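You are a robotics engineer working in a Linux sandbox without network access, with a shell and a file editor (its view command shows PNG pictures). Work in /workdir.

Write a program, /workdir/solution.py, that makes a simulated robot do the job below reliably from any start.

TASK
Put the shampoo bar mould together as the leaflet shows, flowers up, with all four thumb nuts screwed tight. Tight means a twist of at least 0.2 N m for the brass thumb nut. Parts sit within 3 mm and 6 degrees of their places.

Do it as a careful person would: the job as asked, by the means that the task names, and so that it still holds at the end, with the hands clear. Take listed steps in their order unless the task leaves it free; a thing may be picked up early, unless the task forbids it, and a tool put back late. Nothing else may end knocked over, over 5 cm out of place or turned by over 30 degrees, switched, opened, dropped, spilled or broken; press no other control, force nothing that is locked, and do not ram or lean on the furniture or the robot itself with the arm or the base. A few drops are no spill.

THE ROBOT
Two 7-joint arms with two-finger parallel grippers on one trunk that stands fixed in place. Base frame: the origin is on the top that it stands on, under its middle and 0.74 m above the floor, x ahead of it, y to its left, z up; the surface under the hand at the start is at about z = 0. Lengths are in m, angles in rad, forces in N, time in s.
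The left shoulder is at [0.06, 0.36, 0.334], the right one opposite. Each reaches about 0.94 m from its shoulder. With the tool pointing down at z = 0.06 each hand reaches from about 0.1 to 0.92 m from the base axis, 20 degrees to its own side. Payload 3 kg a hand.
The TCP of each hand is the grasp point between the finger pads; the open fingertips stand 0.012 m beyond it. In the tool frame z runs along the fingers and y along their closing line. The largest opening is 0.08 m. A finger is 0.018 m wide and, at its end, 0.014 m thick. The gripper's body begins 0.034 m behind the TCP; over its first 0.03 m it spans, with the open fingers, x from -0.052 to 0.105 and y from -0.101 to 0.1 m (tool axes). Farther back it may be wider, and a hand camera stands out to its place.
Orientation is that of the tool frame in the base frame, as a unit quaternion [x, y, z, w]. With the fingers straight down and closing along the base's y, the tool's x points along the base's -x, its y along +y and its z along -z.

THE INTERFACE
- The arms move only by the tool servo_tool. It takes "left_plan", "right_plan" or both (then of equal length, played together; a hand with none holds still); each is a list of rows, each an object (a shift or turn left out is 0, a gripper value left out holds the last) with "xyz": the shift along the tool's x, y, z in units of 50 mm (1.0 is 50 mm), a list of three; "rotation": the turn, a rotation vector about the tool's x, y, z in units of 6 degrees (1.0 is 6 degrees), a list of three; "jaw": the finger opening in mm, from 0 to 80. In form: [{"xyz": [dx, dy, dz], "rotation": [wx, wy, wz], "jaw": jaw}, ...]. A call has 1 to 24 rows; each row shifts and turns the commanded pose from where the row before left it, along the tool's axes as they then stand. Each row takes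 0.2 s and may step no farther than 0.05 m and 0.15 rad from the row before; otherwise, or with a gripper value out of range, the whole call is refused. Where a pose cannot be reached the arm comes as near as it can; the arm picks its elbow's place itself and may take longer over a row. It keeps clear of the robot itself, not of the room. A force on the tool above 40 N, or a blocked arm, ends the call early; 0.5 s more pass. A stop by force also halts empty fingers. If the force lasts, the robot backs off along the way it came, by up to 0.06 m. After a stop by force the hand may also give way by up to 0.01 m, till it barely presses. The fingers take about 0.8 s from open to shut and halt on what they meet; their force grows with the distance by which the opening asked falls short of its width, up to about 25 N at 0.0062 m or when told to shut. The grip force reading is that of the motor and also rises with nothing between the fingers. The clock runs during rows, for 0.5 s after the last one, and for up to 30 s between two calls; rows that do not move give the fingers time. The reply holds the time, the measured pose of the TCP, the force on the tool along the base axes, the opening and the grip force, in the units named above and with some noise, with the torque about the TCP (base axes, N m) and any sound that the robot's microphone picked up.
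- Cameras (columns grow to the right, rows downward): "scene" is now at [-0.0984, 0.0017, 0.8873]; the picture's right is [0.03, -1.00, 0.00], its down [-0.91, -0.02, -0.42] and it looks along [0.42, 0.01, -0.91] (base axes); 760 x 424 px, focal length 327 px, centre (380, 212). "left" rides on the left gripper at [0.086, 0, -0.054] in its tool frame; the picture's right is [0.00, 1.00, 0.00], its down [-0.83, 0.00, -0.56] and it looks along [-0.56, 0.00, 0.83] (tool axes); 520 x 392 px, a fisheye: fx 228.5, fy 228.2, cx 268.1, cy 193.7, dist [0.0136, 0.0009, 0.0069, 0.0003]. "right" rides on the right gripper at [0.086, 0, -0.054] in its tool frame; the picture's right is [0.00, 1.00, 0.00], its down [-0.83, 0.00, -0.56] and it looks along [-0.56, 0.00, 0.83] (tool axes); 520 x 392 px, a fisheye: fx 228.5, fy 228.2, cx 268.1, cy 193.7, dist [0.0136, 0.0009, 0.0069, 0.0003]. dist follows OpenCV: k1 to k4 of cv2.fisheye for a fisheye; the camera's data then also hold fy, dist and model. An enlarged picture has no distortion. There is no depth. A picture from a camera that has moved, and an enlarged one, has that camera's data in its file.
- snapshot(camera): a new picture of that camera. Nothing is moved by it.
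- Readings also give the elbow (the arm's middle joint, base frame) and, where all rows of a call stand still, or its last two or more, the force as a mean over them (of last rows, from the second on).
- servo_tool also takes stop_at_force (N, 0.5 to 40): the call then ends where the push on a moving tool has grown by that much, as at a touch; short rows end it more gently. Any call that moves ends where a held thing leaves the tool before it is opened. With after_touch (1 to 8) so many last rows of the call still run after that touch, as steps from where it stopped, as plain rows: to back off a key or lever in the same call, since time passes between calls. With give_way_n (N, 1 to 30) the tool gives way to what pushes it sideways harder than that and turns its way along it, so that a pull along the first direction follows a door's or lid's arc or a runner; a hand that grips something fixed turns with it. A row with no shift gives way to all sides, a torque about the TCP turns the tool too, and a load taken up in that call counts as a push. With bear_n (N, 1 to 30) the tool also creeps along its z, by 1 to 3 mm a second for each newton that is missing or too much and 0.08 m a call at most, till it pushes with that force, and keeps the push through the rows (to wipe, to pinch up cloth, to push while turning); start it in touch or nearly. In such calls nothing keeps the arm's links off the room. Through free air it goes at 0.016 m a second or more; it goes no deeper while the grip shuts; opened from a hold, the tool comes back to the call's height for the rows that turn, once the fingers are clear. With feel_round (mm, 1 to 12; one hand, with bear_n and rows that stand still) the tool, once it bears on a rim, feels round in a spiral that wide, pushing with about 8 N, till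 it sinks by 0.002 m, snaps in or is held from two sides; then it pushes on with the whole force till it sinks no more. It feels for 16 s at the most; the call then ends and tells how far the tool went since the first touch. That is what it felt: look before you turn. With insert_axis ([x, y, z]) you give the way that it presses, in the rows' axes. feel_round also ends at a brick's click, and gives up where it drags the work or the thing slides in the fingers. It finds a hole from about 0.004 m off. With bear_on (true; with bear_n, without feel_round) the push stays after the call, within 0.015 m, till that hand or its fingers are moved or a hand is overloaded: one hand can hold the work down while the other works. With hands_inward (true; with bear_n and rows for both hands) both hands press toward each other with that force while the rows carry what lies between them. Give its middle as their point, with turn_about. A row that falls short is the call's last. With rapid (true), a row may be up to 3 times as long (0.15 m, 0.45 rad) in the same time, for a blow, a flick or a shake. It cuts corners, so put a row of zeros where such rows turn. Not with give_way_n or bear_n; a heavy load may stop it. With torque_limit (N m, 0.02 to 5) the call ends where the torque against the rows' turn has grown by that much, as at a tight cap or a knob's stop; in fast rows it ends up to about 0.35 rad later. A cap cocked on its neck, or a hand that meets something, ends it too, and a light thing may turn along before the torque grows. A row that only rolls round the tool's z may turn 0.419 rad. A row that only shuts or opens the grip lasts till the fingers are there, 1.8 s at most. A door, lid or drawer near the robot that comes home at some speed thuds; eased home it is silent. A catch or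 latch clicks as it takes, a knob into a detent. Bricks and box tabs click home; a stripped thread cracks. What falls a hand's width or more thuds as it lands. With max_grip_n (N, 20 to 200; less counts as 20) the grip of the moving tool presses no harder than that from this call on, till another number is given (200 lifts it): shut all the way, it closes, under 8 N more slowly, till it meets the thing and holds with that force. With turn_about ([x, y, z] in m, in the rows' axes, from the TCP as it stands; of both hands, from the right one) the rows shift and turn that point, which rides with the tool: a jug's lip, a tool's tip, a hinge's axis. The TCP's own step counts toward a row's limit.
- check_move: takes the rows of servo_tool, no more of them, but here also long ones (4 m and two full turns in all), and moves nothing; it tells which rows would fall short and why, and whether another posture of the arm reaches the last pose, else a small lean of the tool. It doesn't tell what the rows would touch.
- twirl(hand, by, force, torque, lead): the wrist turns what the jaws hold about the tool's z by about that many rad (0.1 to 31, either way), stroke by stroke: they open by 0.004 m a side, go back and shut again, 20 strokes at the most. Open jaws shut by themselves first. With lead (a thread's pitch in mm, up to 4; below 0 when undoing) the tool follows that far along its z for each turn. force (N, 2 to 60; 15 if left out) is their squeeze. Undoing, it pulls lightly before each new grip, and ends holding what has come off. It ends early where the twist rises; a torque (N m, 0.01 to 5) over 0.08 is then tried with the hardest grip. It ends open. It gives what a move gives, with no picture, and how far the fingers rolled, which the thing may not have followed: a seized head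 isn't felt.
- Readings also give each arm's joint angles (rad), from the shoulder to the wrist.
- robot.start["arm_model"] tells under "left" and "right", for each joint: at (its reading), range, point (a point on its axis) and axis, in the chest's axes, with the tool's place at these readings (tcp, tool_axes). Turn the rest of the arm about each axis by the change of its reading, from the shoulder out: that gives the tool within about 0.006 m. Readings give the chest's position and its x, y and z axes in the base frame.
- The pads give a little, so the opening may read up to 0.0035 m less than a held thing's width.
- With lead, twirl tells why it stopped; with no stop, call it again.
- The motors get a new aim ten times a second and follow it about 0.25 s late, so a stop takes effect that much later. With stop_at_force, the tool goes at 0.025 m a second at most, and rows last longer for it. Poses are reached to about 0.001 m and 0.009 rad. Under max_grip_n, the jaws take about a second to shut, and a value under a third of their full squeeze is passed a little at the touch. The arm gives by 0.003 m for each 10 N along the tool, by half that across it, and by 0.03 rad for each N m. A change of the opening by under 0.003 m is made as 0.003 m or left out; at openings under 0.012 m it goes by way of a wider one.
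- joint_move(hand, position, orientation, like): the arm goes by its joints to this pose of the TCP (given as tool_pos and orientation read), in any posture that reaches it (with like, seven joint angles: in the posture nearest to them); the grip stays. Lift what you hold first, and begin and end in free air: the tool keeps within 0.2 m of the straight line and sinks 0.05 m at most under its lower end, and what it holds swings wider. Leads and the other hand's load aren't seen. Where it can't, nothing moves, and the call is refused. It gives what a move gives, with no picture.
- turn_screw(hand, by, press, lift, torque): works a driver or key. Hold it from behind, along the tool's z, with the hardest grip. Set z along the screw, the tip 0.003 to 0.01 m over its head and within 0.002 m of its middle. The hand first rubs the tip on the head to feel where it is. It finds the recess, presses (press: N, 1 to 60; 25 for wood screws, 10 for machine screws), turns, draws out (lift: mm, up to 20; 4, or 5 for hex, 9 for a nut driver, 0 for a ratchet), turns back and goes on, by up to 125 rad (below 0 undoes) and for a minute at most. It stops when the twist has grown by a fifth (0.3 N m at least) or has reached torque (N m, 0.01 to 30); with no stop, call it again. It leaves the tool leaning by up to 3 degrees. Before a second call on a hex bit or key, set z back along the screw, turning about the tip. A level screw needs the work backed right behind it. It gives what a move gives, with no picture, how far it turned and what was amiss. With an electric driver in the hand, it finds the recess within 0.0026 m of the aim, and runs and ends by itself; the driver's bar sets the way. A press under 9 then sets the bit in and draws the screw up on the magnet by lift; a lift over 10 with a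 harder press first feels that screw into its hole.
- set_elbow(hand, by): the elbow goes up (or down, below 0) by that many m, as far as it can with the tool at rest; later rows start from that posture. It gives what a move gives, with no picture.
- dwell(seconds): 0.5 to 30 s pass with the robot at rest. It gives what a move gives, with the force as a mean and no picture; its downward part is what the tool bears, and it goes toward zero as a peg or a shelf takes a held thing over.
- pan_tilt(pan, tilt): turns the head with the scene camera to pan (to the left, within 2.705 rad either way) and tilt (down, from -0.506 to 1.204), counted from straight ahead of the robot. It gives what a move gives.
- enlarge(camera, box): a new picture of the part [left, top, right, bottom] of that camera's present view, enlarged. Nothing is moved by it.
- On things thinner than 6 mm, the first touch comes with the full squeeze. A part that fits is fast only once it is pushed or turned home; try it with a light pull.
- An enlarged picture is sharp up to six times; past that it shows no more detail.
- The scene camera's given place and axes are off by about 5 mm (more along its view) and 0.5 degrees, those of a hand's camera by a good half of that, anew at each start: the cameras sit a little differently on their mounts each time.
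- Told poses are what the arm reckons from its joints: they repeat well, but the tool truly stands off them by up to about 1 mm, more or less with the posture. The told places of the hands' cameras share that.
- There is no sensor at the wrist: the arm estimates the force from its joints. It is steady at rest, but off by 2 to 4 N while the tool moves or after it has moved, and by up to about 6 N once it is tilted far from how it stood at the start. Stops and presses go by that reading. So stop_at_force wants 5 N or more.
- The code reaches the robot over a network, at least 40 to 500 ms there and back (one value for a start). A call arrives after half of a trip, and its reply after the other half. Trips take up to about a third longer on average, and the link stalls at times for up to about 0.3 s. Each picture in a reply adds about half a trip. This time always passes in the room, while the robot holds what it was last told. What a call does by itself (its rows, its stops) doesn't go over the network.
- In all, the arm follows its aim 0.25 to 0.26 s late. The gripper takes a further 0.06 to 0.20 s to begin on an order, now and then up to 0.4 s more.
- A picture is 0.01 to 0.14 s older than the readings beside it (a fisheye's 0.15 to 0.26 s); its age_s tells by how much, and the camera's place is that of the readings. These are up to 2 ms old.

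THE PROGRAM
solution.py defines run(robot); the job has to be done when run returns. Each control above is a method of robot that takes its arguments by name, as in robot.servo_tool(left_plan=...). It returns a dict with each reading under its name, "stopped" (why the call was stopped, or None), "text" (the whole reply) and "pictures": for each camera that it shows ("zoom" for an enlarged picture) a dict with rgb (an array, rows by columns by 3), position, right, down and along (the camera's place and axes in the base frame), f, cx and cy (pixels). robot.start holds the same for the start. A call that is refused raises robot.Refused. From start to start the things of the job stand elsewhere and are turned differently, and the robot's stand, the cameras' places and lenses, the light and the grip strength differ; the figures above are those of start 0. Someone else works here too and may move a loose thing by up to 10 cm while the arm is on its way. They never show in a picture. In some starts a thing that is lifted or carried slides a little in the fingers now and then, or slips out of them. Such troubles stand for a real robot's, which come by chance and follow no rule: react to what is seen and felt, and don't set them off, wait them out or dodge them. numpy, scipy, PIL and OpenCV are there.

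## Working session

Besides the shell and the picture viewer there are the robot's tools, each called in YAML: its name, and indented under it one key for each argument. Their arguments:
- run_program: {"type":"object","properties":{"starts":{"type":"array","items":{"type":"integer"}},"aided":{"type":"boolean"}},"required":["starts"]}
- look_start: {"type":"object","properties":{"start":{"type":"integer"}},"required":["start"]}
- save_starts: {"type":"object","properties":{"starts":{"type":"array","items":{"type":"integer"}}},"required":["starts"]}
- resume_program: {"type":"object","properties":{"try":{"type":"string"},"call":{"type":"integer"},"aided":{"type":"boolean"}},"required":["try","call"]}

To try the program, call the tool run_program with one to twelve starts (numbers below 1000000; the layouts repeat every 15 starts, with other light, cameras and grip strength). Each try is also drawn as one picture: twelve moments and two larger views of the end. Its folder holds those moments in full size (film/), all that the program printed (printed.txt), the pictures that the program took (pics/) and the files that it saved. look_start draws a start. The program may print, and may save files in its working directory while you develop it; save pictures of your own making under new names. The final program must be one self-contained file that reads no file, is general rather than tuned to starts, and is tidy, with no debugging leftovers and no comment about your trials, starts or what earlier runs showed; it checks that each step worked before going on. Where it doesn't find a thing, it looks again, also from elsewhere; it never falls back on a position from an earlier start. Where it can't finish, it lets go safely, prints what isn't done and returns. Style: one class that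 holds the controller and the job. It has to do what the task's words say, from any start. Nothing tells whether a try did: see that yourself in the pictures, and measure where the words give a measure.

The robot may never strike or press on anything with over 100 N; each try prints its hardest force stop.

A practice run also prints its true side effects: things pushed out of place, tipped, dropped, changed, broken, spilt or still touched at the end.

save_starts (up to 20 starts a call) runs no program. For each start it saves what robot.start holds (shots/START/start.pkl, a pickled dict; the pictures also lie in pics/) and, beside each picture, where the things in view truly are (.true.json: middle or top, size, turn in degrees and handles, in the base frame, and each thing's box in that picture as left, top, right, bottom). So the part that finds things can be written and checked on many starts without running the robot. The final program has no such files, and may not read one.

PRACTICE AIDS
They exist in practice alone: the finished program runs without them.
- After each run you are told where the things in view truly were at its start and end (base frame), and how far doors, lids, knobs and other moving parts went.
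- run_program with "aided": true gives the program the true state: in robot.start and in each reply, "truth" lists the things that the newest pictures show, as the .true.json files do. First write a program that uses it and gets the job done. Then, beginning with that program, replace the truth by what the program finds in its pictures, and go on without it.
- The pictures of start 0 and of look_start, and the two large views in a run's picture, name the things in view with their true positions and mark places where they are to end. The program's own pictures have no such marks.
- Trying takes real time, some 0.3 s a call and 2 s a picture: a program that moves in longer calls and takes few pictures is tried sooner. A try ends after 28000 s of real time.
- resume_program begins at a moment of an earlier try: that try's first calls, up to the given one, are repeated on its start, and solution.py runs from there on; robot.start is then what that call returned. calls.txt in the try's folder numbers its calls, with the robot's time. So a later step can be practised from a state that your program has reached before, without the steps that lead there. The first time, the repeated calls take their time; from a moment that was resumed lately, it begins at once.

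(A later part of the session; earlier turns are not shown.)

```bash
cd /workdir && cat src/e_arm.py
```

```text
# ---------------------------------------------------------------- the arms

HANDS = ("left", "right")
DOWNWARD = np.diag([-1.0, 1.0, -1.0, 1.0])
FINGERTIP = 12 * MM
WIDE_OPEN = 80 * MM
REST = np.array([0.9, -0.2, -0.88, 1.5, 0, 1.85, 0])
JOINT_MARGIN = np.array([0.1, 0.1, 1.8, 0.02, 1.6, 0.1, 0.15])
HEAD_POST = blocks([(-27, 27, -27, 27, 0, 450), (-48, 48, -48, 48, 0, 20)])
PEDESTAL = blocks([(-150, 70, -92, 92, 0, 25), (-110, 55, -58, 58, 25, 145),
                   (-48, 48, -48, 48, 145, 300)])
PALM = blocks([(-20, 20, -92, 92, -110, -34), (-19, 19, -102, 102, -115, -42),
               (-53, -30, -17, 17, -86, -47), (76, 113, -17, 17, -85, -47),
               (30, 90, -8, 8, -100, -68), (-25, 25, -92, 92, -155, -115),
               (-42, 42, -42, 42, -280, -95)])


def other(hand):
    return HANDS[1 - HANDS.index(hand)]


@functools.cache
def fingers(opening):
    """The two fingers in the tool frame."""
    inner = opening / 2 / MM
    return blocks([(-wide, wide, side * inner, side * (inner + thick), low, high)
                   for wide, thick, low, high in ((9, 14, -4, 12), (10, 19, -12, -4),
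                                                  (10.5, 27, -34, -12)) for side in (-1, 1)])


def jaw_row(opening):
    return {"jaw": float(min(opening, WIDE_OPEN) / MM)}


def still_rows(count):
    return [{"xyz": [0, 0, 0]} for _ in range(count)]


def roll_rows(count, angle):
    return [{"rotation": [0, 0, angle / (6 * DEG)]} for _ in range(count)]


def pose_of(axes, position):
    pose = frame(position)
    pose[:3, :3] = Rotation.from_matrix(np.array(axes).T).as_matrix()
    return pose


def camera_pose(picture):
    return pose_of([picture["right"], picture["down"], picture["along"]], picture["position"])


def make_arm(start, hand):
    """An arm's joints and its camera's told mount, from what the robot says at the start."""
    model, chest = start["arm_model"][hand], pose_of(start["chest axes"], start["chest position"])
    tool = chest @ pose_of(model["tool_axes"], model["tcp"])
    points, limits = apply(chest, model["point"]), np.array(model["range"]).T
    side, lens = np.sign(points[1, 1]), make_lens(start["pictures"][hand])
    told = shifted(tool, np.array(start[hand + "_tool_pos"]) - tool[:3, 3])
    return Record(side=side, zero=np.array(model["at"]), points=points, tool=tool,
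                  axes=unit(np.array(model["axis"]) @ chest[:3, :3].T),
                  low=limits[0] + JOINT_MARGIN, high=limits[1] - JOINT_MARGIN,
                  pedestal=placed(PEDESTAL, frame(points[1] * [1, 1, 0])),
                  aim=told, lens=lens, camera=inverse(told) @ lens.pose, mount=np.eye(4))


def forward(arm, angles):
    """The tool's pose and each joint's point and axis at these joint angles."""
    turns = Rotation.from_rotvec(arm.axes * (angles - arm.zero)[:, None]).as_matrix()
    turn, shift, points, axes = np.eye(3), np.zeros(3), [], []
    for point, axis, step in zip(arm.points, arm.axes, turns):
        points.append(turn @ point + shift)
        axes.append(turn @ axis)
        turn = turn @ step
        shift = points[-1] - turn @ point
    pose = np.eye(4)
    pose[:3, :3], pose[:3, 3] = turn, shift
    return pose @ arm.tool, np.array(points), np.array(axes)


def posture(arm, tool):
    """Joint angles that reach the pose with the elbow up, or None."""
    wrist = apply(tool, [0, 0, -0.2]) - arm.points[1]
    bearing = np.arctan2(wrist[1], wrist[0])
    middle = (arm.low[6] + arm.high[6]) / 2
    roll = middle + wrap(arm.side * (heading(tool @ DOWNWARD) - bearing) - middle)
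    angles = np.array([-arm.side * bearing, 0.3, 0, 2.2, 0, 0.65, roll])
    for _ in range(16):
        pose, points, axes = forward(arm, angles)
        miss = np.r_[tool[:3, 3] - pose[:3, 3], 0.3 * turn_between(pose, tool)]
        if np.linalg.norm(miss) < 2e-4:
            bent = angles[3] > 0.7
            return angles if bent and np.all((angles > arm.low) & (angles < arm.high)) else None
        rates = np.vstack([np.cross(axes, pose[:3, 3] - points).T, 0.3 * axes.T])
        step = rates.T @ np.linalg.solve(rates @ rates.T + 1e-4 * np.eye(6), miss)
        angles = angles + step * min(1, 0.5 / np.abs(step).max())
    return None


def limbs(arm, angles):
    """Boxes for the shoulder, the upper arm, the elbow, the forearm and the wrist."""
    _, points, axes = forward(arm, angles)
    boxes = []
    for first, last, hinge, reach, wide in ((1, 3, 1, 0, 0.115), (1, 3, 1, 1, 0.05),
                                            (3, 5, 3, 0, 0.11), (3, 5, 5, 1, 0.05),
                                            (5, 6, 5, 1, 0.045)):
        span = points[last] - points[first]
        thin = unit(np.cross(span, axes[hinge]))
        sides = np.column_stack([unit(span), np.cross(thin, unit(span)), thin])
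        boxes.append(np.r_[points[first] + reach * span / 2,
                           reach * np.linalg.norm(span) / 2 + 0.045, wide, 0.045, sides.ravel()])
    return np.array(boxes)


def parked_boxes(arm, margin):
    """An arm at rest, with a margin round its limbs. Its shoulder is turned out of the way."""
    return joined([arm.pedestal, placed(limbs(arm, REST), np.eye(4), margin)])


@functools.cache
def grips(kind):
    """Ways to hold a part from above, the plainest first. A grip's pose is the tool's in the part."""
    length, width, height = SHAPES[kind].size / MM
    levels = [2.5, 5.0, 7.5] if height < 20 else [height - 18, height - 12, height - 8]
    rolls = (0, -6, 6, -9, 9) if width < 6 else (0, -9, 9) if 15 < width < 30 else (0,)
    if kind == "thumb nut":
        offsets, turns, pitches = (0,), range(0, 360, 15), (0, -15, 15, -25, 25, -35, 35, -45, 45)
    else:
        spans = (0, 14, 27, 42, length / 2 - 24, length / 2 - 8, length / 2)
        offsets = sorted({side * span for span in spans for side in (-1, 1)})
        turns, pitches = (0, 180), (0, -12, 12, -24, 24)
    found = []
    for offset, level, turn, pitch, roll in itertools.product(offsets, levels, turns, pitches, rolls):
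        tip = np.array([offset, 0, level + 9 * abs(np.sin(pitch * DEG))]) * MM
        pose = frame(tip, turn * DEG, pitch * DEG) @ DOWNWARD @ frame([0, 0, -FINGERTIP])
        found.append(Record(pose=pose, roll=roll * DEG, offset=offset * MM, pitch=pitch * DEG,
                            cost=abs(offset) / 20 + 1.5 * levels.index(level) + abs(pitch) / 6 + abs(roll) / 4))
    return sorted(found, key=lambda grip: grip.cost)
```

```bash
cd /workdir && sed -n 1,400p src/m_job.py
```

```text
# ---------------------------------------------------------------- the controller and the job

TRAVEL_HEIGHT = 0.21
MIDDLE = np.array([0.33, 0, 0.3])
LOOKOUTS = [
    Record(at=(0.27, 0, 0.25), yaw=-180, xs=[(20, 400)], ys=[(-300, 30), (-30, 300)]),
    Record(at=(0.42, 0.37, 0.365), yaw=-100, xs=[(0, 330), (290, 600)], ys=[(-100, 280), (240, 560)]),
]
HOVER = 0.06
NEAR = 0.025
DITHERS = np.array([(0, 0, 0), (0.8, 0.5, 0), (-0.8, -0.5, 0), (0.8, -0.5, 0), (-0.8, 0.5, 0)]) * MM
THREAD_PITCH = 1 * MM
ROLL_STEP = 0.415
NUT_OPENING = 34 * MM
SLACK = 0.8 * MM
TIGHT = 0.24
ATTEMPTS = 6


class MouldAssembler:
    """Moves the arms, keeps track of the parts and does the leaflet's steps in their order.

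    A step that goes wrong raises RuntimeError; the hand then withdraws, the bench is surveyed
    anew and the step is planned again from what is seen.
    """

    def __init__(self, robot):
        self.robot, self.reading = robot, robot.start
        self.arms = {hand: make_arm(robot.start, hand) for hand in HANDS}
        self.body = {hand: joined([HEAD_POST, parked_boxes(self.arms[other(hand)], 0.02)])
                     for hand in HANDS}
        self.head_error = np.eye(4)
        self.working = None
        self.held = None
        self.room = None
        self.base = None
        self.holders = joined([])
        self.loose = []
        self.fitted = 0
        self.refused = []

    # ------------------------------------------------------------ moving

    def call(self, control, **arguments):
        try:
            reply = getattr(self.robot, control)(**arguments)
        except self.robot.Refused as refusal:
            self.reading = self.robot.dwell(seconds=0.5)
            for hand in HANDS:
                self.arms[hand].aim = self.tool(hand)
            raise RuntimeError(f"{control} was refused: {refusal}") from refusal
        if "left_tool_pos" in reply:
            self.reading = reply
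        return reply

    def tool(self, hand):
        turn = Rotation.from_quat(self.reading[hand + "_orientation"]).as_matrix()
        return pose_of(turn.T, self.reading[hand + "_tool_pos"])

    def opening(self, hand):
        return self.reading[hand + "_grip_width"]

    def angles(self, hand):
        return np.array(self.reading[hand + "_joint angles"])

    def servo(self, hand, rows, **options):
        """Play some rows. Tells whether nothing stopped them."""
        return not self.call("servo_tool", **{hand + "_plan": rows}, **options)["stopped"]

    def slide(self, hand, target, step=0.04, rest=0, jaw=None, **options):
        """Move in a straight line, then stand for some rows. Tells whether the hand got there.

        The rows count from the pose last commanded, so that the servo's errors don't add up.
        """
        arm = self.arms[hand]
        start, move = arm.aim, inverse(arm.aim) @ target
        shift, turn = move[:3, 3], Rotation.from_matrix(move[:3, :3]).as_rotvec()
        count = min(int(max(np.linalg.norm(shift) / step, np.linalg.norm(turn) / 0.12)) + 1, 24 - rest)
        rows = [{"xyz": (Rotation.from_rotvec(-turn * index / count).apply(shift)
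                         / count / 0.05).tolist(), "rotation": (turn / count / (6 * DEG)).tolist()}
                for index in range(count)] + still_rows(rest)
        if jaw is not None:
            rows[0].update(jaw_row(jaw))
        free = self.servo(hand, rows, **options)
        if not free:
            done = (inverse(start) @ self.tool(hand))[:3, 3] @ shift / (shift @ shift + 1e-6)
            target = nudged(start, done * np.r_[shift, turn], start[:3, :3], start[:3, 3])
        arrived = apart(self.tool(hand), target, 0.08) < 6 * MM
        arm.aim = target if arrived else self.tool(hand)
        return arrived and free

    def reach(self, hand, target, **options):
        """Slide to a pose that has to be reached."""
        if not self.slide(hand, target, **options):
            self.refused.append((hand, target))
            raise RuntimeError("the hand was held up on its way")

    def overhead(self, hand, tool):
        """A pose at travelling height over this one, moved clear of the robot if need be, or None."""
        arm = self.arms[hand]
        rise = max(TRAVEL_HEIGHT - tool[2, 3], 0) * UP
        ways = unit(np.array([tool[:3, 3] - arm.points[1], MIDDLE - tool[:3, 3], -tool[:3, 2]]) * [1, 1, 0])
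        for aside in [0 * UP] + [length * way for length in (0.03, 0.06, 0.1, 0.14) for way in ways]:
            pose = shifted(tool, rise + aside)
            angles = posture(arm, pose)
            if angles is not None and min(
                    gap(joined([placed(PALM, pose), limbs(arm, angles)]), self.body[hand]),
                    gap(placed(PALM, pose), arm.pedestal)) > 5 * MM:
                return pose
        return None

    def swing(self, hand, end):
        """Go by the joints through free air, by way of the bench's middle where that is clearer."""
        arm, obstacles = self.arms[hand], self.obstacles(hand)
        load = joined([PALM, fingers(self.opening(hand)), self.held_boxes(hand, np.eye(4))])
        start, middle = self.angles(hand), posture(arm, frame(MIDDLE, -arm.side * 50 * DEG) @ DOWNWARD)
        middle[6] = (start[6] + end[6]) / 2

        def room(route):
            return min(gap(placed(load, forward(arm, angles)[0]), obstacles)
                       for first, last in zip([start] + route, route)
                       for angles in np.linspace(first, last, 10)[1:-1])

        for angles in max([[end], [middle, end]], key=room):
            pose = forward(arm, angles)[0]
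            reply = self.call("joint_move", hand=hand, position=pose[:3, 3].tolist(),
                              orientation=Rotation.from_matrix(pose[:3, :3]).as_quat().tolist(),
                              like=angles.tolist())
            arm.aim = self.tool(hand) if reply["stopped"] else pose
            if reply["stopped"]:
                raise RuntimeError("the arm was held up on its way")

    def rise(self, hand):
        aim = self.arms[hand].aim
        if aim[2, 3] < TRAVEL_HEIGHT - 0.02:
            above = self.overhead(hand, aim)
            self.reach(hand, shifted(aim, 0.08 * UP) if above is None else above, step=0.045)

    def park(self, hand):
        arm = self.arms[hand]
        rest = forward(arm, REST)[0]
        if apart(self.tool(hand), rest, 0.05) > 0.02:
            self.rise(hand)
            try:
                self.swing(hand, REST)
            except RuntimeError:
                self.slide(hand, shifted(arm.aim, 0.1 * unit((rest - arm.aim)[:3, 3])))
                self.swing(hand, REST)

    def travel(self, hand, target):
        """Bring the hand over the target at travelling height, with the other arm out of the way."""
        above = self.overhead(hand, target)
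        if above is None:
            raise RuntimeError("a pose is out of reach")
        self.park(other(hand))
        self.working = hand
        self.rise(hand)
        try:
            self.swing(hand, posture(self.arms[hand], above))
        except RuntimeError:
            self.refused.append((hand, target))
            raise

    # ------------------------------------------------------------ what is where

    def mould(self):
        """The base and what is fitted to it, as (shape, pose on the base)."""
        return [(SHAPES["base"], np.eye(4))] + [(SHAPES[seat.kind], seat.pose)
                                                for seat in SEATS[:self.fitted]]

    def mould_boxes(self):
        if self.base is None:
            return joined([])
        return joined(placed(form.boxes, self.base @ at) for form, at in self.mould())

    def loose_boxes(self, without=None):
        return joined(boxes_of(part) for part in self.loose if part is not without)

    def carries(self, hand):
        return self.held is not None and self.held.hand == hand

    def held_boxes(self, hand, tool):
        return placed(boxes_of(self.held), tool) if self.carries(hand) else joined([])

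    def obstacles(self, hand, without=None):
        """What stands in this hand's way once the other arm is parked; the bench is left out."""
        return joined([self.body[hand], self.holders, self.mould_boxes(), self.loose_boxes(without)]
                      + ([self.room.fixtures] if self.room else []))

    def missing(self, kind):
        """How many parts of a kind are still needed and not known of."""
        known = self.loose + ([self.held] if self.held else [])
        return (sum(seat.kind == kind for seat in SEATS[self.fitted:])
                - sum(part.kind == kind for part in known))

    def proud(self, seat, pose):
        """How high a part at this pose stands over its seat, at its higher end."""
        ends = np.outer([-0.5, 0.5], SHAPES[seat.kind].size * [1, 0, 0])
        return apply(inverse(self.base @ seat.pose) @ pose, ends)[:, 2].max()

    # ------------------------------------------------------------ looking

    def enlarge(self, camera, lens, boxes):
        pixels = project(lens, corners(boxes).reshape(-1, 3))
        low = np.clip(pixels.min(0), 0, lens.size - 40)
        high = np.clip(pixels.max(0), low + 40, lens.size)
        box = [int(value) for value in (*low, *high)]
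        return make_view(self.call("enlarge", camera=camera, box=box)["pictures"]["zoom"])

    def look(self, hand, at=None):
        """A view from a hand's camera, enlarged round some boxes if they are given."""
        arm = self.arms[hand]
        if at is None:
            view = make_view(self.call("snapshot", camera=hand)["pictures"][hand])
        else:
            view = self.enlarge(hand, changed(arm.lens, pose=self.tool(hand) @ arm.camera), at)
        view.tool = self.tool(hand)
        view.tool[:3, :3] = view.pose[:3, :3] @ arm.camera[:3, :3].T
        view.pose = view.tool @ arm.camera @ arm.mount
        view.screens = placed(joined([fingers(self.opening(hand)), PALM[:2]]), view.tool, MM)
        return view

    def head_sight(self):
        """The whole bench as the head sees it, with the arms out of the way."""
        for hand in sorted(HANDS, key=lambda hand: hand != self.working):
            self.park(hand)
        lens = make_lens(self.call("snapshot", camera="scene")["pictures"]["scene"])
        views = [self.enlarge("scene", lens, blocks([(*x, *y, 0, 0)]))
                 for x in ((-20, 330), (290, 640)) for y in ((-560, 70), (30, 660))]
        return make_sight([changed(view, pose=inverse(self.head_error) @ view.pose) for view in views])

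    def hand_sight(self, hand, lookout):
        """A stretch of the bench as a hand sees it. Lookouts are mirrored for the right hand."""
        side = self.arms[hand].side
        self.travel(hand, frame(lookout.at * np.array([1, side, 1]), side * lookout.yaw * DEG) @ DOWNWARD)
        self.servo(hand, [jaw_row(WIDE_OPEN)])
        return make_sight([self.look(hand, blocks([(*x, *side * np.array(y), 0, 0)]))
                           for x in lookout.xs for y in lookout.ys])

    def find_base(self, sight):
        """Look for the base where it was last seen, then anywhere, turned as little as may be."""
        def near(pose):
            return fit(sight.views, self.mould(), on_mat(pose), spread(5, 0.4, 0.2, 2))

        known = self.base is not None
        found = known and near(self.base)
        if not found or sureness(found) < 0.6:
            before = heading(self.base) if known else 0
            fits = [near(frame(pose[:3, 3], before + wrap(heading(pose) - before, np.pi)))
                    for pose in likely_places(sight, "base", 4, joined([]))]
            found = max(fits, key=sureness, default=None)
        if not found or sureness(found) < 0.5:
            raise RuntimeError("the base isn't seen")
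        self.base = found.pose

    def admit(self, part):
        """Count a part among the loose ones if one is missing and nothing else is in its place."""
        others = joined([self.loose_boxes(), self.mould_boxes()])
        if self.missing(part.kind) > 0 and gap(boxes_of(part), others) > -3 * MM:
            self.loose.append(part)

    def find_parts(self, sight):
        for kind in KINDS:
            if not self.missing(kind):
                continue
            alike = [boxes_of(part) for part in self.loose if PAINT[part.kind] == PAINT[kind]]
            alike.append(self.mould_boxes() if PAINT[kind] != "brass" else joined([]))
            if PAINT[kind] == "pale":
                alike += [self.room.leaflet] + [placed(parked_boxes(arm, 0), np.eye(4), 0.015)
                                                for arm in self.arms.values()]
            for pose in likely_places(sight, kind, 12, joined(alike)):
                if not self.missing(kind):
                    break
                found = fit_resting(sight.views, SHAPES[kind], pose, self.room.mat, 5,
                                    [self.loose_boxes(), self.mould_boxes()])
                if sureness(found) > 0.58 and paint_share(sight, kind, found.pose) > 0.5:
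                    self.admit(Record(kind=kind, pose=found.pose))

    def survey(self, sight):
        """Find the base and the loose parts anew; the hands look for what the head doesn't see."""
        self.find_base(sight)
        remembered, self.loose = self.loose, []
        self.find_parts(sight)
        for part in remembered:
            self.admit(part)
        for lookout, hand in itertools.product(LOOKOUTS, HANDS[::-1]):
            if any(self.missing(kind) for kind in KINDS) and not self.carries(hand):
                self.find_parts(self.hand_sight(hand, lookout))

    def calibrate(self, hand):
        """Learn how the hand's camera sits on its mount from views of the base at several turns."""
        arm, views = self.arms[hand], []
        arm.mount = np.eye(4)
        offset = (self.base[:3, 3] - arm.points[1]) * [1, 1, 0]
        place = arm.points[1] * [1, 1, 0] + unit(offset) * max(np.linalg.norm(offset), 0.34)
        for turn in (-130, -40, 50):
            yaw = np.arctan2(offset[1], offset[0]) + arm.side * turn * DEG
            self.travel(hand, frame(place + TRAVEL_HEIGHT * UP, yaw) @ DOWNWARD)
            views.append(self.look(hand, placed(SHAPES["base"].boxes, self.base, 0.025)))
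        rough = fit(views, self.mould(), self.base, spread(10, 0.5, 0.2, 2))
        found = fit_mount(views, self.mould(), on_mat(rough.pose))
        if found.agreement < 0.7 or found.support < 0.5:
            raise RuntimeError("the base isn't seen as it should be")
        arm.mount, self.base = found.mount, found.pose

    def measure_base(self, hand, view, doubt):
        found = fit([view], self.mould(), on_mat(self.base), spread(doubt, 0.5, 0.1, doubt / 4),
                    [self.loose_boxes(), self.held_boxes(hand, view.tool)], rough=doubt > 1)
        if found.support < 0.5:
            raise RuntimeError("the base isn't where it was")
        self.base = found.pose

    def measure_loose(self, view, part, across):
        """Correct the pose of a part that lies about. Tells whether it was seen there."""
        screens = [self.loose_boxes(part), self.mould_boxes(), self.holders]
        form = SHAPES[part.kind]
        if part.pose[2, 3] > 2 * MAT * MM:
            found = fit([view], [(form, np.eye(4))], part.pose, spread(2, 2, 2, 1), screens)
        else:
            found = fit_resting([view], form, part.pose, self.room.mat, across, screens)
        if sureness(found) > 0.45:
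            part.pose = found.pose
        return sureness(found) > 0.45

    def measure_held(self, view):
        """Find how the part sits between the fingers: as it was gripped, unless it has slid."""
        held, thin = self.held, SHAPES[self.held.kind].size[1] < 15 * MM
        firm, slid = (fit([view], [(SHAPES[held.kind], np.eye(4))], view.tool @ held.gripped,
                          np.array([3 * MM, 0.4 * MM, give * MM, 0.4 * DEG, give * DEG, 0.4 * DEG]),
                          [self.mould_boxes()], view.tool[:3, :3]) for give in (0.5 if thin else 1.5, 4))
        found = slid if slid.support > firm.support + 0.08 else firm
        if found.support < 0.4:
            raise RuntimeError(f"the {held.kind} isn't seen in the hand")
        held.pose = inverse(view.tool) @ found.pose
        if found is slid:
            held.gripped = held.pose

    def measure_seated(self, hand, seat, doubt):
        """The pose of the part in a seat, which its guides hold in place but for its height."""
        view = self.look(hand)
        self.measure_base(hand, view, doubt)
        others = joined(placed(form.boxes, self.base @ at) for form, at in self.mould()
                        if at is not seat.pose)
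        start = self.base @ shifted(seat.pose, seat.proud / 2.5 * UP)
        found = fit([view], [(SHAPES[seat.kind], np.eye(4))], start, spread(0.4, 3, 1, 0.3), [others])
        if found.support < 0.4:
            raise RuntimeError(f"the {seat.kind} isn't seen in its place")
        return found.pose

    # ------------------------------------------------------------ planning

    def hand_room(self, tool, opening, obstacles):
        """The least distance between the hand and the obstacles; below 0 if it meets the bench."""
        boxes = joined([placed(fingers(opening), tool), placed(PALM, tool, 1.5 * MM)])
        return gap(boxes, obstacles, 0.008) if gap(boxes, self.room.bench, 0.002) > MM else -1.0

    def was_refused(self, hand, tool):
        return any(hand == tried and np.abs(tool - pose)[:3, :3].max() < 0.15
                   and np.abs(tool - pose)[:2, 3].max() < 0.012 + 0.06 * np.abs(tool[:2, 2]).max()
                   for tried, pose in self.refused)

    def approach(self, hand, tool, way, kind, obstacles):
        """How the hand can come to a pose and leave it along a way, and at what cost, or None."""
        arm, width = self.arms[hand], SHAPES[kind].size[1]
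        openings = [max(width + 2 * play * MM, 12 * MM) for play in (2.5, 4.5, 7)]
        near = joined([obstacles, arm.pedestal])
        if self.hand_room(tool, openings[0], near) < 0.7 * MM or self.was_refused(hand, tool):
            return None
        hover = shifted(tool, HOVER * way)
        postures = [posture(arm, tool)]
        above = None if postures[0] is None else self.overhead(hand, hover)
        if above is None:
            return None
        postures += [posture(arm, hover), posture(arm, above)]
        if postures[1] is None:
            return None
        room, opening = max((min(self.hand_room(tool, opening, near), (opening - width) / 2), opening)
                            for opening in openings)
        elbow_room = min(gap(joined([limbs(arm, angles), placed(PALM[-2:], pose)]), obstacles, 0.04)
                         for angles, pose in zip(postures, (tool, hover, above)))
        if min(elbow_room, self.hand_room(shifted(tool, 0.02 * way), opening, near),
               self.hand_room(hover, opening + 8 * MM, near),
               self.hand_room(above, opening, near)) < 0.7 * MM:
            return None
        _, _, swivel, bend, twist, _, _ = postures[0]
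        strain = abs(swivel) + abs(twist) + 2 * max(bend - 2.85, 1.1 - bend, 0)
        return Record(tool=tool, way=way, opening=opening, hover=hover,
                      cost=0.6 * (7 - room / MM) + 0.12 * (40 - elbow_room / MM) + strain)

    def pick_up(self, hand, part, grip, obstacles):
        pinch = apply(part.pose, grip.pose[:3, 3])
        gripping = part.pose @ grip.pose
        tool = nudged(gripping, np.r_[0, 0, 0, grip.roll, 0, 0], gripping[:3, :3], pinch)
        on_base = np.all(np.abs(apply(inverse(self.base), pinch)[:2]) < SHAPES["base"].size[:2] / 2)
        return self.approach(hand, tool, UP if on_base else -tool[:3, 2], part.kind, obstacles)

    def set_down(self, hand, kind, goal, hold, obstacles, drop=0.0):
        """The approach that brings a part to the goal, given the tool's pose in the part."""
        for height in np.arange(0, drop + 0.1 * MM, 0.5 * MM):
            tool = shifted(goal @ hold, height * UP)
```

```bash
cd /workdir && sed -n 400,820p src/m_job.py
```

```text
            tool = shifted(goal @ hold, height * UP)
            if gap(placed(fingers(SHAPES[kind].size[1] + 5 * MM), tool), obstacles, 2 * MM) > MM:
                found = self.approach(hand, tool, UP, kind, obstacles)
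                return found and changed(found, height=height, cost=found.cost + height / MM / 3)
        return None

    def picks(self, part, ways, obstacles):
        """The hands and grips that can take the part, the plainest grip first."""
        if part is self.held:
            yield Record(hand=part.hand, part=part, grip=Record(pose=inverse(part.pose), cost=0), cost=0)
            return
        for grip, hand in itertools.product(ways, HANDS):
            pick = self.pick_up(hand, part, grip, obstacles[hand])
            if pick:
                yield Record(hand=hand, part=part, grip=grip, pick=pick,
                             cost=grip.cost + pick.cost + 1.5 * (hand != self.working))

    def plan(self, picks, goals, obstacles, drop=0.0):
        """The best of the picks for taking their part to one of the goal poses, or None."""
        best = None
        for start in picks:
            if best and start.grip.cost >= min(best.cost, best.grip.cost + 4):
                break
            for goal in goals:
                put = (not best or start.cost < best.cost) and self.set_down(
                    start.hand, start.part.kind, goal, start.grip.pose, obstacles[start.hand], drop)
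                if put and (not best or start.cost + put.cost < best.cost):
                    best = changed(start, put=put, goal=goal, cost=start.cost + put.cost)
        return best

    def plan_fitting(self, part, seat, obstacles):
        if part is not self.held and tilt_of(part.pose) > 8 * DEG:
            return None
        nut = seat.kind == "thumb nut"
        goals = [self.base @ seat.pose @ frame(yaw=turn * DEG)
                 for turn in range(0, 360, 90 if nut else 180)]
        ways = [grip for grip in grips(part.kind)
                if abs(grip.offset) < 45 * MM and not (nut and (grip.pitch or grip.roll))]
        return self.plan(self.picks(part, ways, obstacles), goals, obstacles, seat.drop)

    def free_spots(self, kind, obstacles):
        """Poses on the mat where a part has room, the roomiest first."""
        mat, form = self.room.mat, SHAPES[kind]
        spots = []
        for x, y, turn in itertools.product(np.arange(-0.13, 0.14, 0.04), np.arange(-0.36, 0.37, 0.04),
                                            (0,) if kind == "thumb nut" else (0, 45, 90, 135)):
            pose = frame([x, y, MAT * MM], turn * DEG)
            if np.all(np.abs(corners(placed(form.boxes, pose))[..., :2]) < mat.half - 5 * MM):
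                room = gap(placed(form.boxes, mat.pose @ pose), obstacles, 0.06)
                if room > 0.02:
                    spots.append((0.05 * abs(y) - room, mat.pose @ pose))
        return [pose for _, pose in sorted(spots, key=lambda spot: spot[0])]

    def plan_staging(self, part, seat, obstacles):
        """A move that sets the part down on a free spot, from where it can be fitted.

        A nut that lies tipped may be set down tipped, as it settles by itself.
        """
        picks = sorted(itertools.islice(self.picks(part, grips(part.kind), obstacles), 48),
                       key=lambda pick: pick.cost)
        picks = picks[:8] + picks[8::4]
        nut, leans = part.kind == "thumb nut", [np.eye(4)]
        if nut and part is not self.held and tilt_of(part.pose) > 8 * DEG:
            leans.append(grounded(SHAPES[part.kind], inverse(on_mat(part.pose)) @ part.pose))
        stands = [frame(yaw=turn * DEG) @ lean for lean in leans for turn in range(0, 360, 45 if nut else 180)]
        for spot in self.free_spots(part.kind, obstacles["left"])[:40] if picks else ():
            plan = self.plan(picks, [spot @ stand for stand in stands], obstacles)
            if plan and (seat is None
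                         or self.plan_fitting(Record(kind=part.kind, pose=spot), seat, obstacles)):
                return plan
        return None

    def choose(self, seat):
        """The next move toward filling a seat, and whether it ends in that seat."""
        parts = [self.held] if self.held else [part for part in self.loose if part.kind == seat.kind]
        scenes = [(part, {hand: self.obstacles(hand, part) for hand in HANDS}) for part in parts]
        plans = list(filter(None, (self.plan_fitting(part, seat, around) for part, around in scenes)))
        if plans:
            return min(plans, key=lambda plan: plan.cost), True
        plan = next(filter(None, (self.plan_staging(part, seat, around) for part, around in scenes)), None)
        if not plan:
            self.refused = []
            raise RuntimeError(f"no {seat.kind} is found that can be taken")
        return plan, False

    def plan_turning(self, seat):
        """The hand that can sweep farthest round a nut, its first pose and how many steps it has."""
        centre, sweeps = self.nut_centre(seat), []
        for hand, arm in self.arms.items():
            obstacles, offset = self.obstacles(hand), centre - arm.points[1]
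            middle = np.arctan2(offset[1], offset[0]) + arm.side * (arm.low[6] + arm.high[6]) / 2
            yaws = middle - ROLL_STEP * np.arange(-5, 6)
            ways = [self.approach(hand, frame(centre, yaw) @ DOWNWARD, UP, seat.kind, obstacles)
                    for yaw in yaws]
            for _, run in itertools.groupby(zip(yaws, ways), key=lambda pair: pair[1] is None):
                run = [(yaw, way.cost) for yaw, way in run if way]
                if len(run) > 2:
                    cost = max(cost for _, cost in run) - 3 * len(run) + 1.5 * (hand != self.working)
                    sweeps.append(Record(hand=hand, yaw=run[0][0], steps=len(run) - 1, cost=cost))
        if not sweeps:
            self.refused = []
            raise RuntimeError("no hand has room to turn a thumb nut")
        return min(sweeps, key=lambda sweep: sweep.cost)

    # ------------------------------------------------------------ handling

    def holding(self):
        width = SHAPES[self.held.kind].size[1]
        return max(width - 4.5 * MM, 0.5 * MM) < self.opening(self.held.hand) < width + 2 * MM

    def check_grip(self):
        if not self.holding():
            raise RuntimeError(f"the {self.held.kind} isn't in the fingers")

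    def close_in(self, plan):
        """Bring the open fingers near the part, looking until it stays where it is seen."""
        hand, part, pick = plan.hand, plan.part, plan.pick
        self.travel(hand, pick.hover)
        self.reach(hand, pick.hover, jaw=pick.opening + 8 * MM, rest=1)
        for look in range(4):
            view = self.look(hand)
            if not self.measure_loose(view, part, 2 if look else 5):
                self.loose = [lying for lying in self.loose if lying is not part]
                raise RuntimeError(f"the {part.kind} isn't where it was")
            for lying in () if look else self.loose:
                if lying is not part and gap(boxes_of(lying), boxes_of(part), 0.05) < 0.05:
                    self.measure_loose(view, lying, 3)
            pick = self.pick_up(hand, part, plan.grip, self.obstacles(hand, part))
            if not pick:
                return None
            near = shifted(pick.tool, NEAR * pick.way)
            if apart(near, self.arms[hand].aim, 0.05) < 2 * MM:
                return pick
            self.reach(hand, near, step=0.015, jaw=pick.opening, rest=1)
        raise RuntimeError(f"the {part.kind} doesn't stay in its place")

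    def take(self, plan):
        """Grip the part and lift it. Tells whether the plan still held at a close look."""
        hand, part, pick = plan.hand, plan.part, self.close_in(plan)
        if not pick:
            return False
        self.reach(hand, pick.tool, step=0.005, stop_at_force=8)
        self.loose = [lying for lying in self.loose if lying is not part]
        gripped = inverse(plan.grip.pose)
        self.held = Record(kind=part.kind, hand=hand, pose=gripped, gripped=gripped)
        self.servo(hand, [jaw_row(0)])
        self.check_grip()
        self.reach(hand, shifted(pick.tool, 0.015 * pick.way), step=0.005, stop_at_force=15)
        self.reach(hand, pick.hover)
        self.check_grip()
        return True

    def release(self, hand, opening):
        self.servo(hand, [jaw_row(opening)])
        self.held = None
        self.reach(hand, shifted(self.arms[hand].aim, HOVER * UP), step=0.025, rest=1)

    def stage(self, plan):
        """Set the held part down on the free spot that the plan names."""
        hand, kind = plan.hand, self.held.kind
        self.travel(hand, plan.put.hover)
        self.reach(hand, shifted(plan.put.tool, 0.04 * UP), rest=1)
        self.check_grip()
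        self.measure_held(self.look(hand))
        tool = plan.goal @ inverse(self.held.pose)
        self.reach(hand, shifted(tool, 0.012 * UP), step=0.02)
        self.slide(hand, shifted(tool, -0.5 * MM * UP), step=0.004, stop_at_force=6)
        self.loose.append(Record(kind=kind, pose=on_mat(plan.goal)))
        self.release(hand, plan.put.opening)

    def measure_fitting(self, hand, doubt):
        self.check_grip()
        view = self.look(hand)
        self.measure_base(hand, view, doubt)
        self.measure_held(view)

    def line_up(self, hand, seat, goal):
        """Hold the part just over its guides, looking again until it needs no correction."""
        for look in range(4):
            put = self.set_down(hand, seat.kind, self.base @ goal, inverse(self.held.pose),
                                self.obstacles(hand), seat.drop)
            if not put:
                raise RuntimeError(f"the {seat.kind} can't be fitted as it is held")
            put.ready = shifted(put.tool, (seat.entry - put.height + 7 * MM) * UP)
            if look == 3 or look and apart(put.ready, self.arms[hand].aim, 0.1) < 2.5 * MM:
                return put
            self.reach(hand, put.ready, rest=1)
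            if apart(self.tool(hand), put.ready, 0) > 1.8 * MM:
                self.arms[hand].aim = self.tool(hand)
            self.measure_fitting(hand, 1)

    def left_to_go(self, hand, seat):
        """How much deeper the held part has to go before it may be let go."""
        self.measure_fitting(hand, 1)
        return self.proud(seat, self.tool(hand) @ self.held.pose) - seat.drop - 1.5 * MM

    def push_in(self, hand, seat, tool):
        """Lower the hand to a pose, once more and harder if the part stops just short of it."""
        for force in (9, 12):
            self.slide(hand, tool, step=0.005, stop_at_force=force)
            left = self.left_to_go(hand, seat)
            if not 0 < left < 2 * MM:
                break
        return left <= 0

    def steer_in(self, hand, seat):
        """Slide a nut from its rod's tip toward the middle under a light push, until it sinks."""
        for _ in range(3):
            miss = (self.base @ seat.pose - self.tool(hand) @ self.held.pose)[:3, 3] * [1, 1, 0]
            shift = (miss + 0.7 * MM * unit(miss)) @ self.tool(hand)[:3, :3]
            self.servo(hand, still_rows(2) + [{"xyz": (shift / 4 / 0.05).tolist()}] * 4 + still_rows(2),
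                       bear_n=8)
            self.arms[hand].aim = self.tool(hand)
            if self.left_to_go(hand, seat) <= 0:
                return True
        return False

    def lower(self, plan, seat):
        """Lower the held part until its guides have it, a hair aside each time that it is blocked."""
        hand, goal = plan.hand, inverse(self.base) @ plan.goal
        self.travel(hand, shifted(plan.put.tool, seat.entry * UP))
        self.measure_fitting(hand, 4)
        for dither in DITHERS:
            put = self.line_up(hand, seat, goal)
            aside = plan.goal[:3, :3] @ dither
            self.reach(hand, shifted(put.ready, aside - 3 * MM * UP))
            if (self.push_in(hand, seat, shifted(put.tool, aside - (put.height == 0) * MM * UP))
                    or seat.kind == "thumb nut" and self.steer_in(hand, seat)):
                return put
            self.slide(hand, shifted(self.arms[hand].aim, (put.ready - self.tool(hand))[2, 3] * UP),
                       step=0.01)
        self.refused.append((hand, put.tool))
        raise RuntimeError(f"the {seat.kind} doesn't go in")

    def insert(self, plan, seat):
        """Fit the held part and let go; if it sticks on its way down, press it home."""
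        hand, put = plan.hand, self.lower(plan, seat)
        self.release(hand, put.opening)
        clear, pose = self.arms[hand].aim, self.measure_seated(hand, seat, 1)
        for force in (10, 20):
            if self.proud(seat, pose) > seat.proud:
                self.servo(hand, [jaw_row(0)])
                self.slide(hand, shifted(put.tool, -put.height * UP), step=0.005, stop_at_force=force)
                self.reach(hand, clear, jaw=put.opening, rest=2)
                pose = self.measure_seated(hand, seat, 1)
        if self.proud(seat, pose) > seat.proud + MM:
            self.loose.append(Record(kind=seat.kind, pose=pose))
            raise RuntimeError(f"the {seat.kind} doesn't sit in its place")
        self.fitted += 1

    # ------------------------------------------------------------ turning the nuts

    def nut_centre(self, seat):
        """Where the hand holds a nut on its rod: with the fingertips just clear of the bar."""
        return apply(self.base @ seat.pose, (FINGERTIP + 3 * MM) * UP)

    def straddle(self, seat):
        """Bring the open fingers round a nut on its rod. Gives the sweep that they can make."""
        sweep = self.plan_turning(seat)
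        hover = frame(self.nut_centre(seat) + 0.035 * UP, sweep.yaw) @ DOWNWARD
        self.travel(sweep.hand, hover)
        self.reach(sweep.hand, hover, jaw=NUT_OPENING, rest=1)
        self.centre_on(sweep, seat, 3)
        return sweep

    def centre_on(self, sweep, seat, doubt):
        """Look at a nut on its rod and centre the hand on it. Gives its height over its seat."""
        height = self.proud(seat, self.measure_seated(sweep.hand, seat, doubt))
        self.reach(sweep.hand, frame(self.nut_centre(seat), sweep.yaw) @ DOWNWARD, step=0.005,
                   stop_at_force=10)
        return height

    def stroke(self, hand, turning, returning):
        """Play the rows that turn a nut, open the fingers and play the rows that lead back."""
        if not self.servo(hand, turning + [jaw_row(NUT_OPENING)] + returning):
            self.servo(hand, [jaw_row(NUT_OPENING)])
            self.arms[hand].aim = self.tool(hand)
            raise RuntimeError("the hand was held up at a thumb nut")

    def run_down(self, sweep, seat):
        """Spin a nut down its rod to just over the bar, pressing a little to make the thread bite."""
        for _ in range(80 // sweep.steps):
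            steps = int((self.centre_on(sweep, seat, 1) - SLACK) / THREAD_PITCH * 2 * np.pi / ROLL_STEP)
            if steps < 6:
                return
            for done in range(0, min(steps, 4 * sweep.steps), sweep.steps):
                count = min(sweep.steps, steps - done)
                self.stroke(sweep.hand, [jaw_row(0), {"xyz": [0, 0, 0.025]}] + roll_rows(count, ROLL_STEP),
                            [{"xyz": [0, 0, -0.025]}] + roll_rows(count, -ROLL_STEP))
        raise RuntimeError("a thumb nut doesn't run down its rod")

    def meets_twist(self, sweep):
        """Give a nut one slow stroke. Tells whether it met the twist that counts as tight.

        The stroke goes a little farther than that in any case, as far as the fingers can turn it.
        """
        hand, start = sweep.hand, self.arms[sweep.hand].aim
        self.servo(hand, [jaw_row(0)])
        met = not self.servo(hand, roll_rows(2 * sweep.steps - 4, ROLL_STEP / 2), torque_limit=TIGHT)
        rolled = (heading(start) - heading(self.tool(hand)) + 2 * ROLL_STEP) % (2 * np.pi)
        count = int(rolled / ROLL_STEP) + 1
        self.stroke(hand, roll_rows(4, ROLL_STEP / 2), roll_rows(count, -rolled / count))
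        self.arms[hand].aim = self.tool(hand)
        self.reach(hand, start, stop_at_force=10)
        return met

    def tighten(self, sweep, seat):
        """Turn a nut on until it lies on the bar and has met the twist twice running."""
        met = 0
        for _ in range(60 // sweep.steps + 2):
            met = met + 1 if self.meets_twist(sweep) else 0
            if met >= 2 and self.centre_on(sweep, seat, 1) < SLACK:
                return
        raise RuntimeError("a thumb nut doesn't get tight")

    def screw(self, seat, tight):
        sweep = self.straddle(seat)
        self.run_down(sweep, seat)
        if tight:
            self.tighten(sweep, seat)
        self.reach(sweep.hand, shifted(self.arms[sweep.hand].aim, HOVER * UP), step=0.025)

    # ------------------------------------------------------------ the job

    def set_up(self):
        """Find the room and the base, bring the three cameras to agree and find the parts."""
        self.call("pan_tilt", pan=0.0, tilt=1.15)
        self.head_error, self.base, self.loose = np.eye(4), None, []
        sight = self.head_sight()
        self.room = find_room(sight)
        self.find_base(sight)
        seen = fit(sight.views, self.mould(), self.base, spread(3, 6, 0.5, 0.5)).pose
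        for hand in HANDS:
            self.calibrate(hand)
        self.head_error = seen @ inverse(self.base)
        sight = self.head_sight()
        self.room = find_room(sight)
        self.survey(sight)
        self.holders = joined(holder_boxes(part) for part in self.loose if "divider" in part.kind)

    def fill(self, seat):
        """Fit a part to the seat, moving it first if it can't be fitted from where it lies."""
        for _ in range(6):
            plan, fits = self.choose(seat)
            if not self.held and not self.take(plan):
                continue
            if fits:
                self.insert(plan, seat)
                return
            self.stage(plan)
        raise RuntimeError(f"there is no room to grip the {seat.kind}")

    def recover(self):
        """Withdraw the hand and find out how things stand."""
        if self.held and not self.holding():
            self.servo(self.held.hand, [jaw_row(self.opening(self.held.hand) + 6 * MM)])
            self.held = None
        if self.room and self.holders.size:
            self.survey(self.head_sight())

    def persist(self, step):
        """Try a step until it works. Gives what went wrong last if it never does."""
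        trouble = None
        for _ in range(ATTEMPTS):
            try:
                if trouble:
                    self.recover()
                step()
                return None
            except RuntimeError as error:
                trouble = error
        return trouble

    def clear_away(self):
        """Set down what is still held and take both hands away."""
        if self.held:
            around = {hand: self.obstacles(hand) for hand in HANDS}
            plan = self.plan_staging(self.held, None, around)
            if plan:
                self.stage(plan)
        for hand in sorted(HANDS, key=lambda hand: hand != self.working):
            self.park(hand)

    def steps(self):
        """The leaflet's steps. A bar would tip if one nut pressed it before the other is down."""
        def fitting(seat):
            return f"fit a {seat.kind}", functools.partial(self.fill, seat)

        def screwing(seat, tight):
            return f"{'tighten' if tight else 'run down'} a thumb nut", functools.partial(self.screw, seat, tight)

        steps = [("find the parts", self.set_up)] + [fitting(seat) for seat in SEATS[:-4]]
        for first, second in (SEATS[-4:-2], SEATS[-2:]):
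            steps += [fitting(first), screwing(first, False), fitting(second), screwing(second, True),
                      screwing(first, True)]
        return steps

    def work(self):
        steps = self.steps()
        for index, (_, step) in enumerate(steps):
            trouble = self.persist(step)
            if trouble:
                print(f"Stopped, as {trouble}. Not done:", "; ".join(name for name, _ in steps[index:]))
                break
        trouble = self.persist(self.clear_away)
        if trouble:
            print(f"The hands aren't clear, as {trouble}.")


def run(robot):
    MouldAssembler(robot).work()
```

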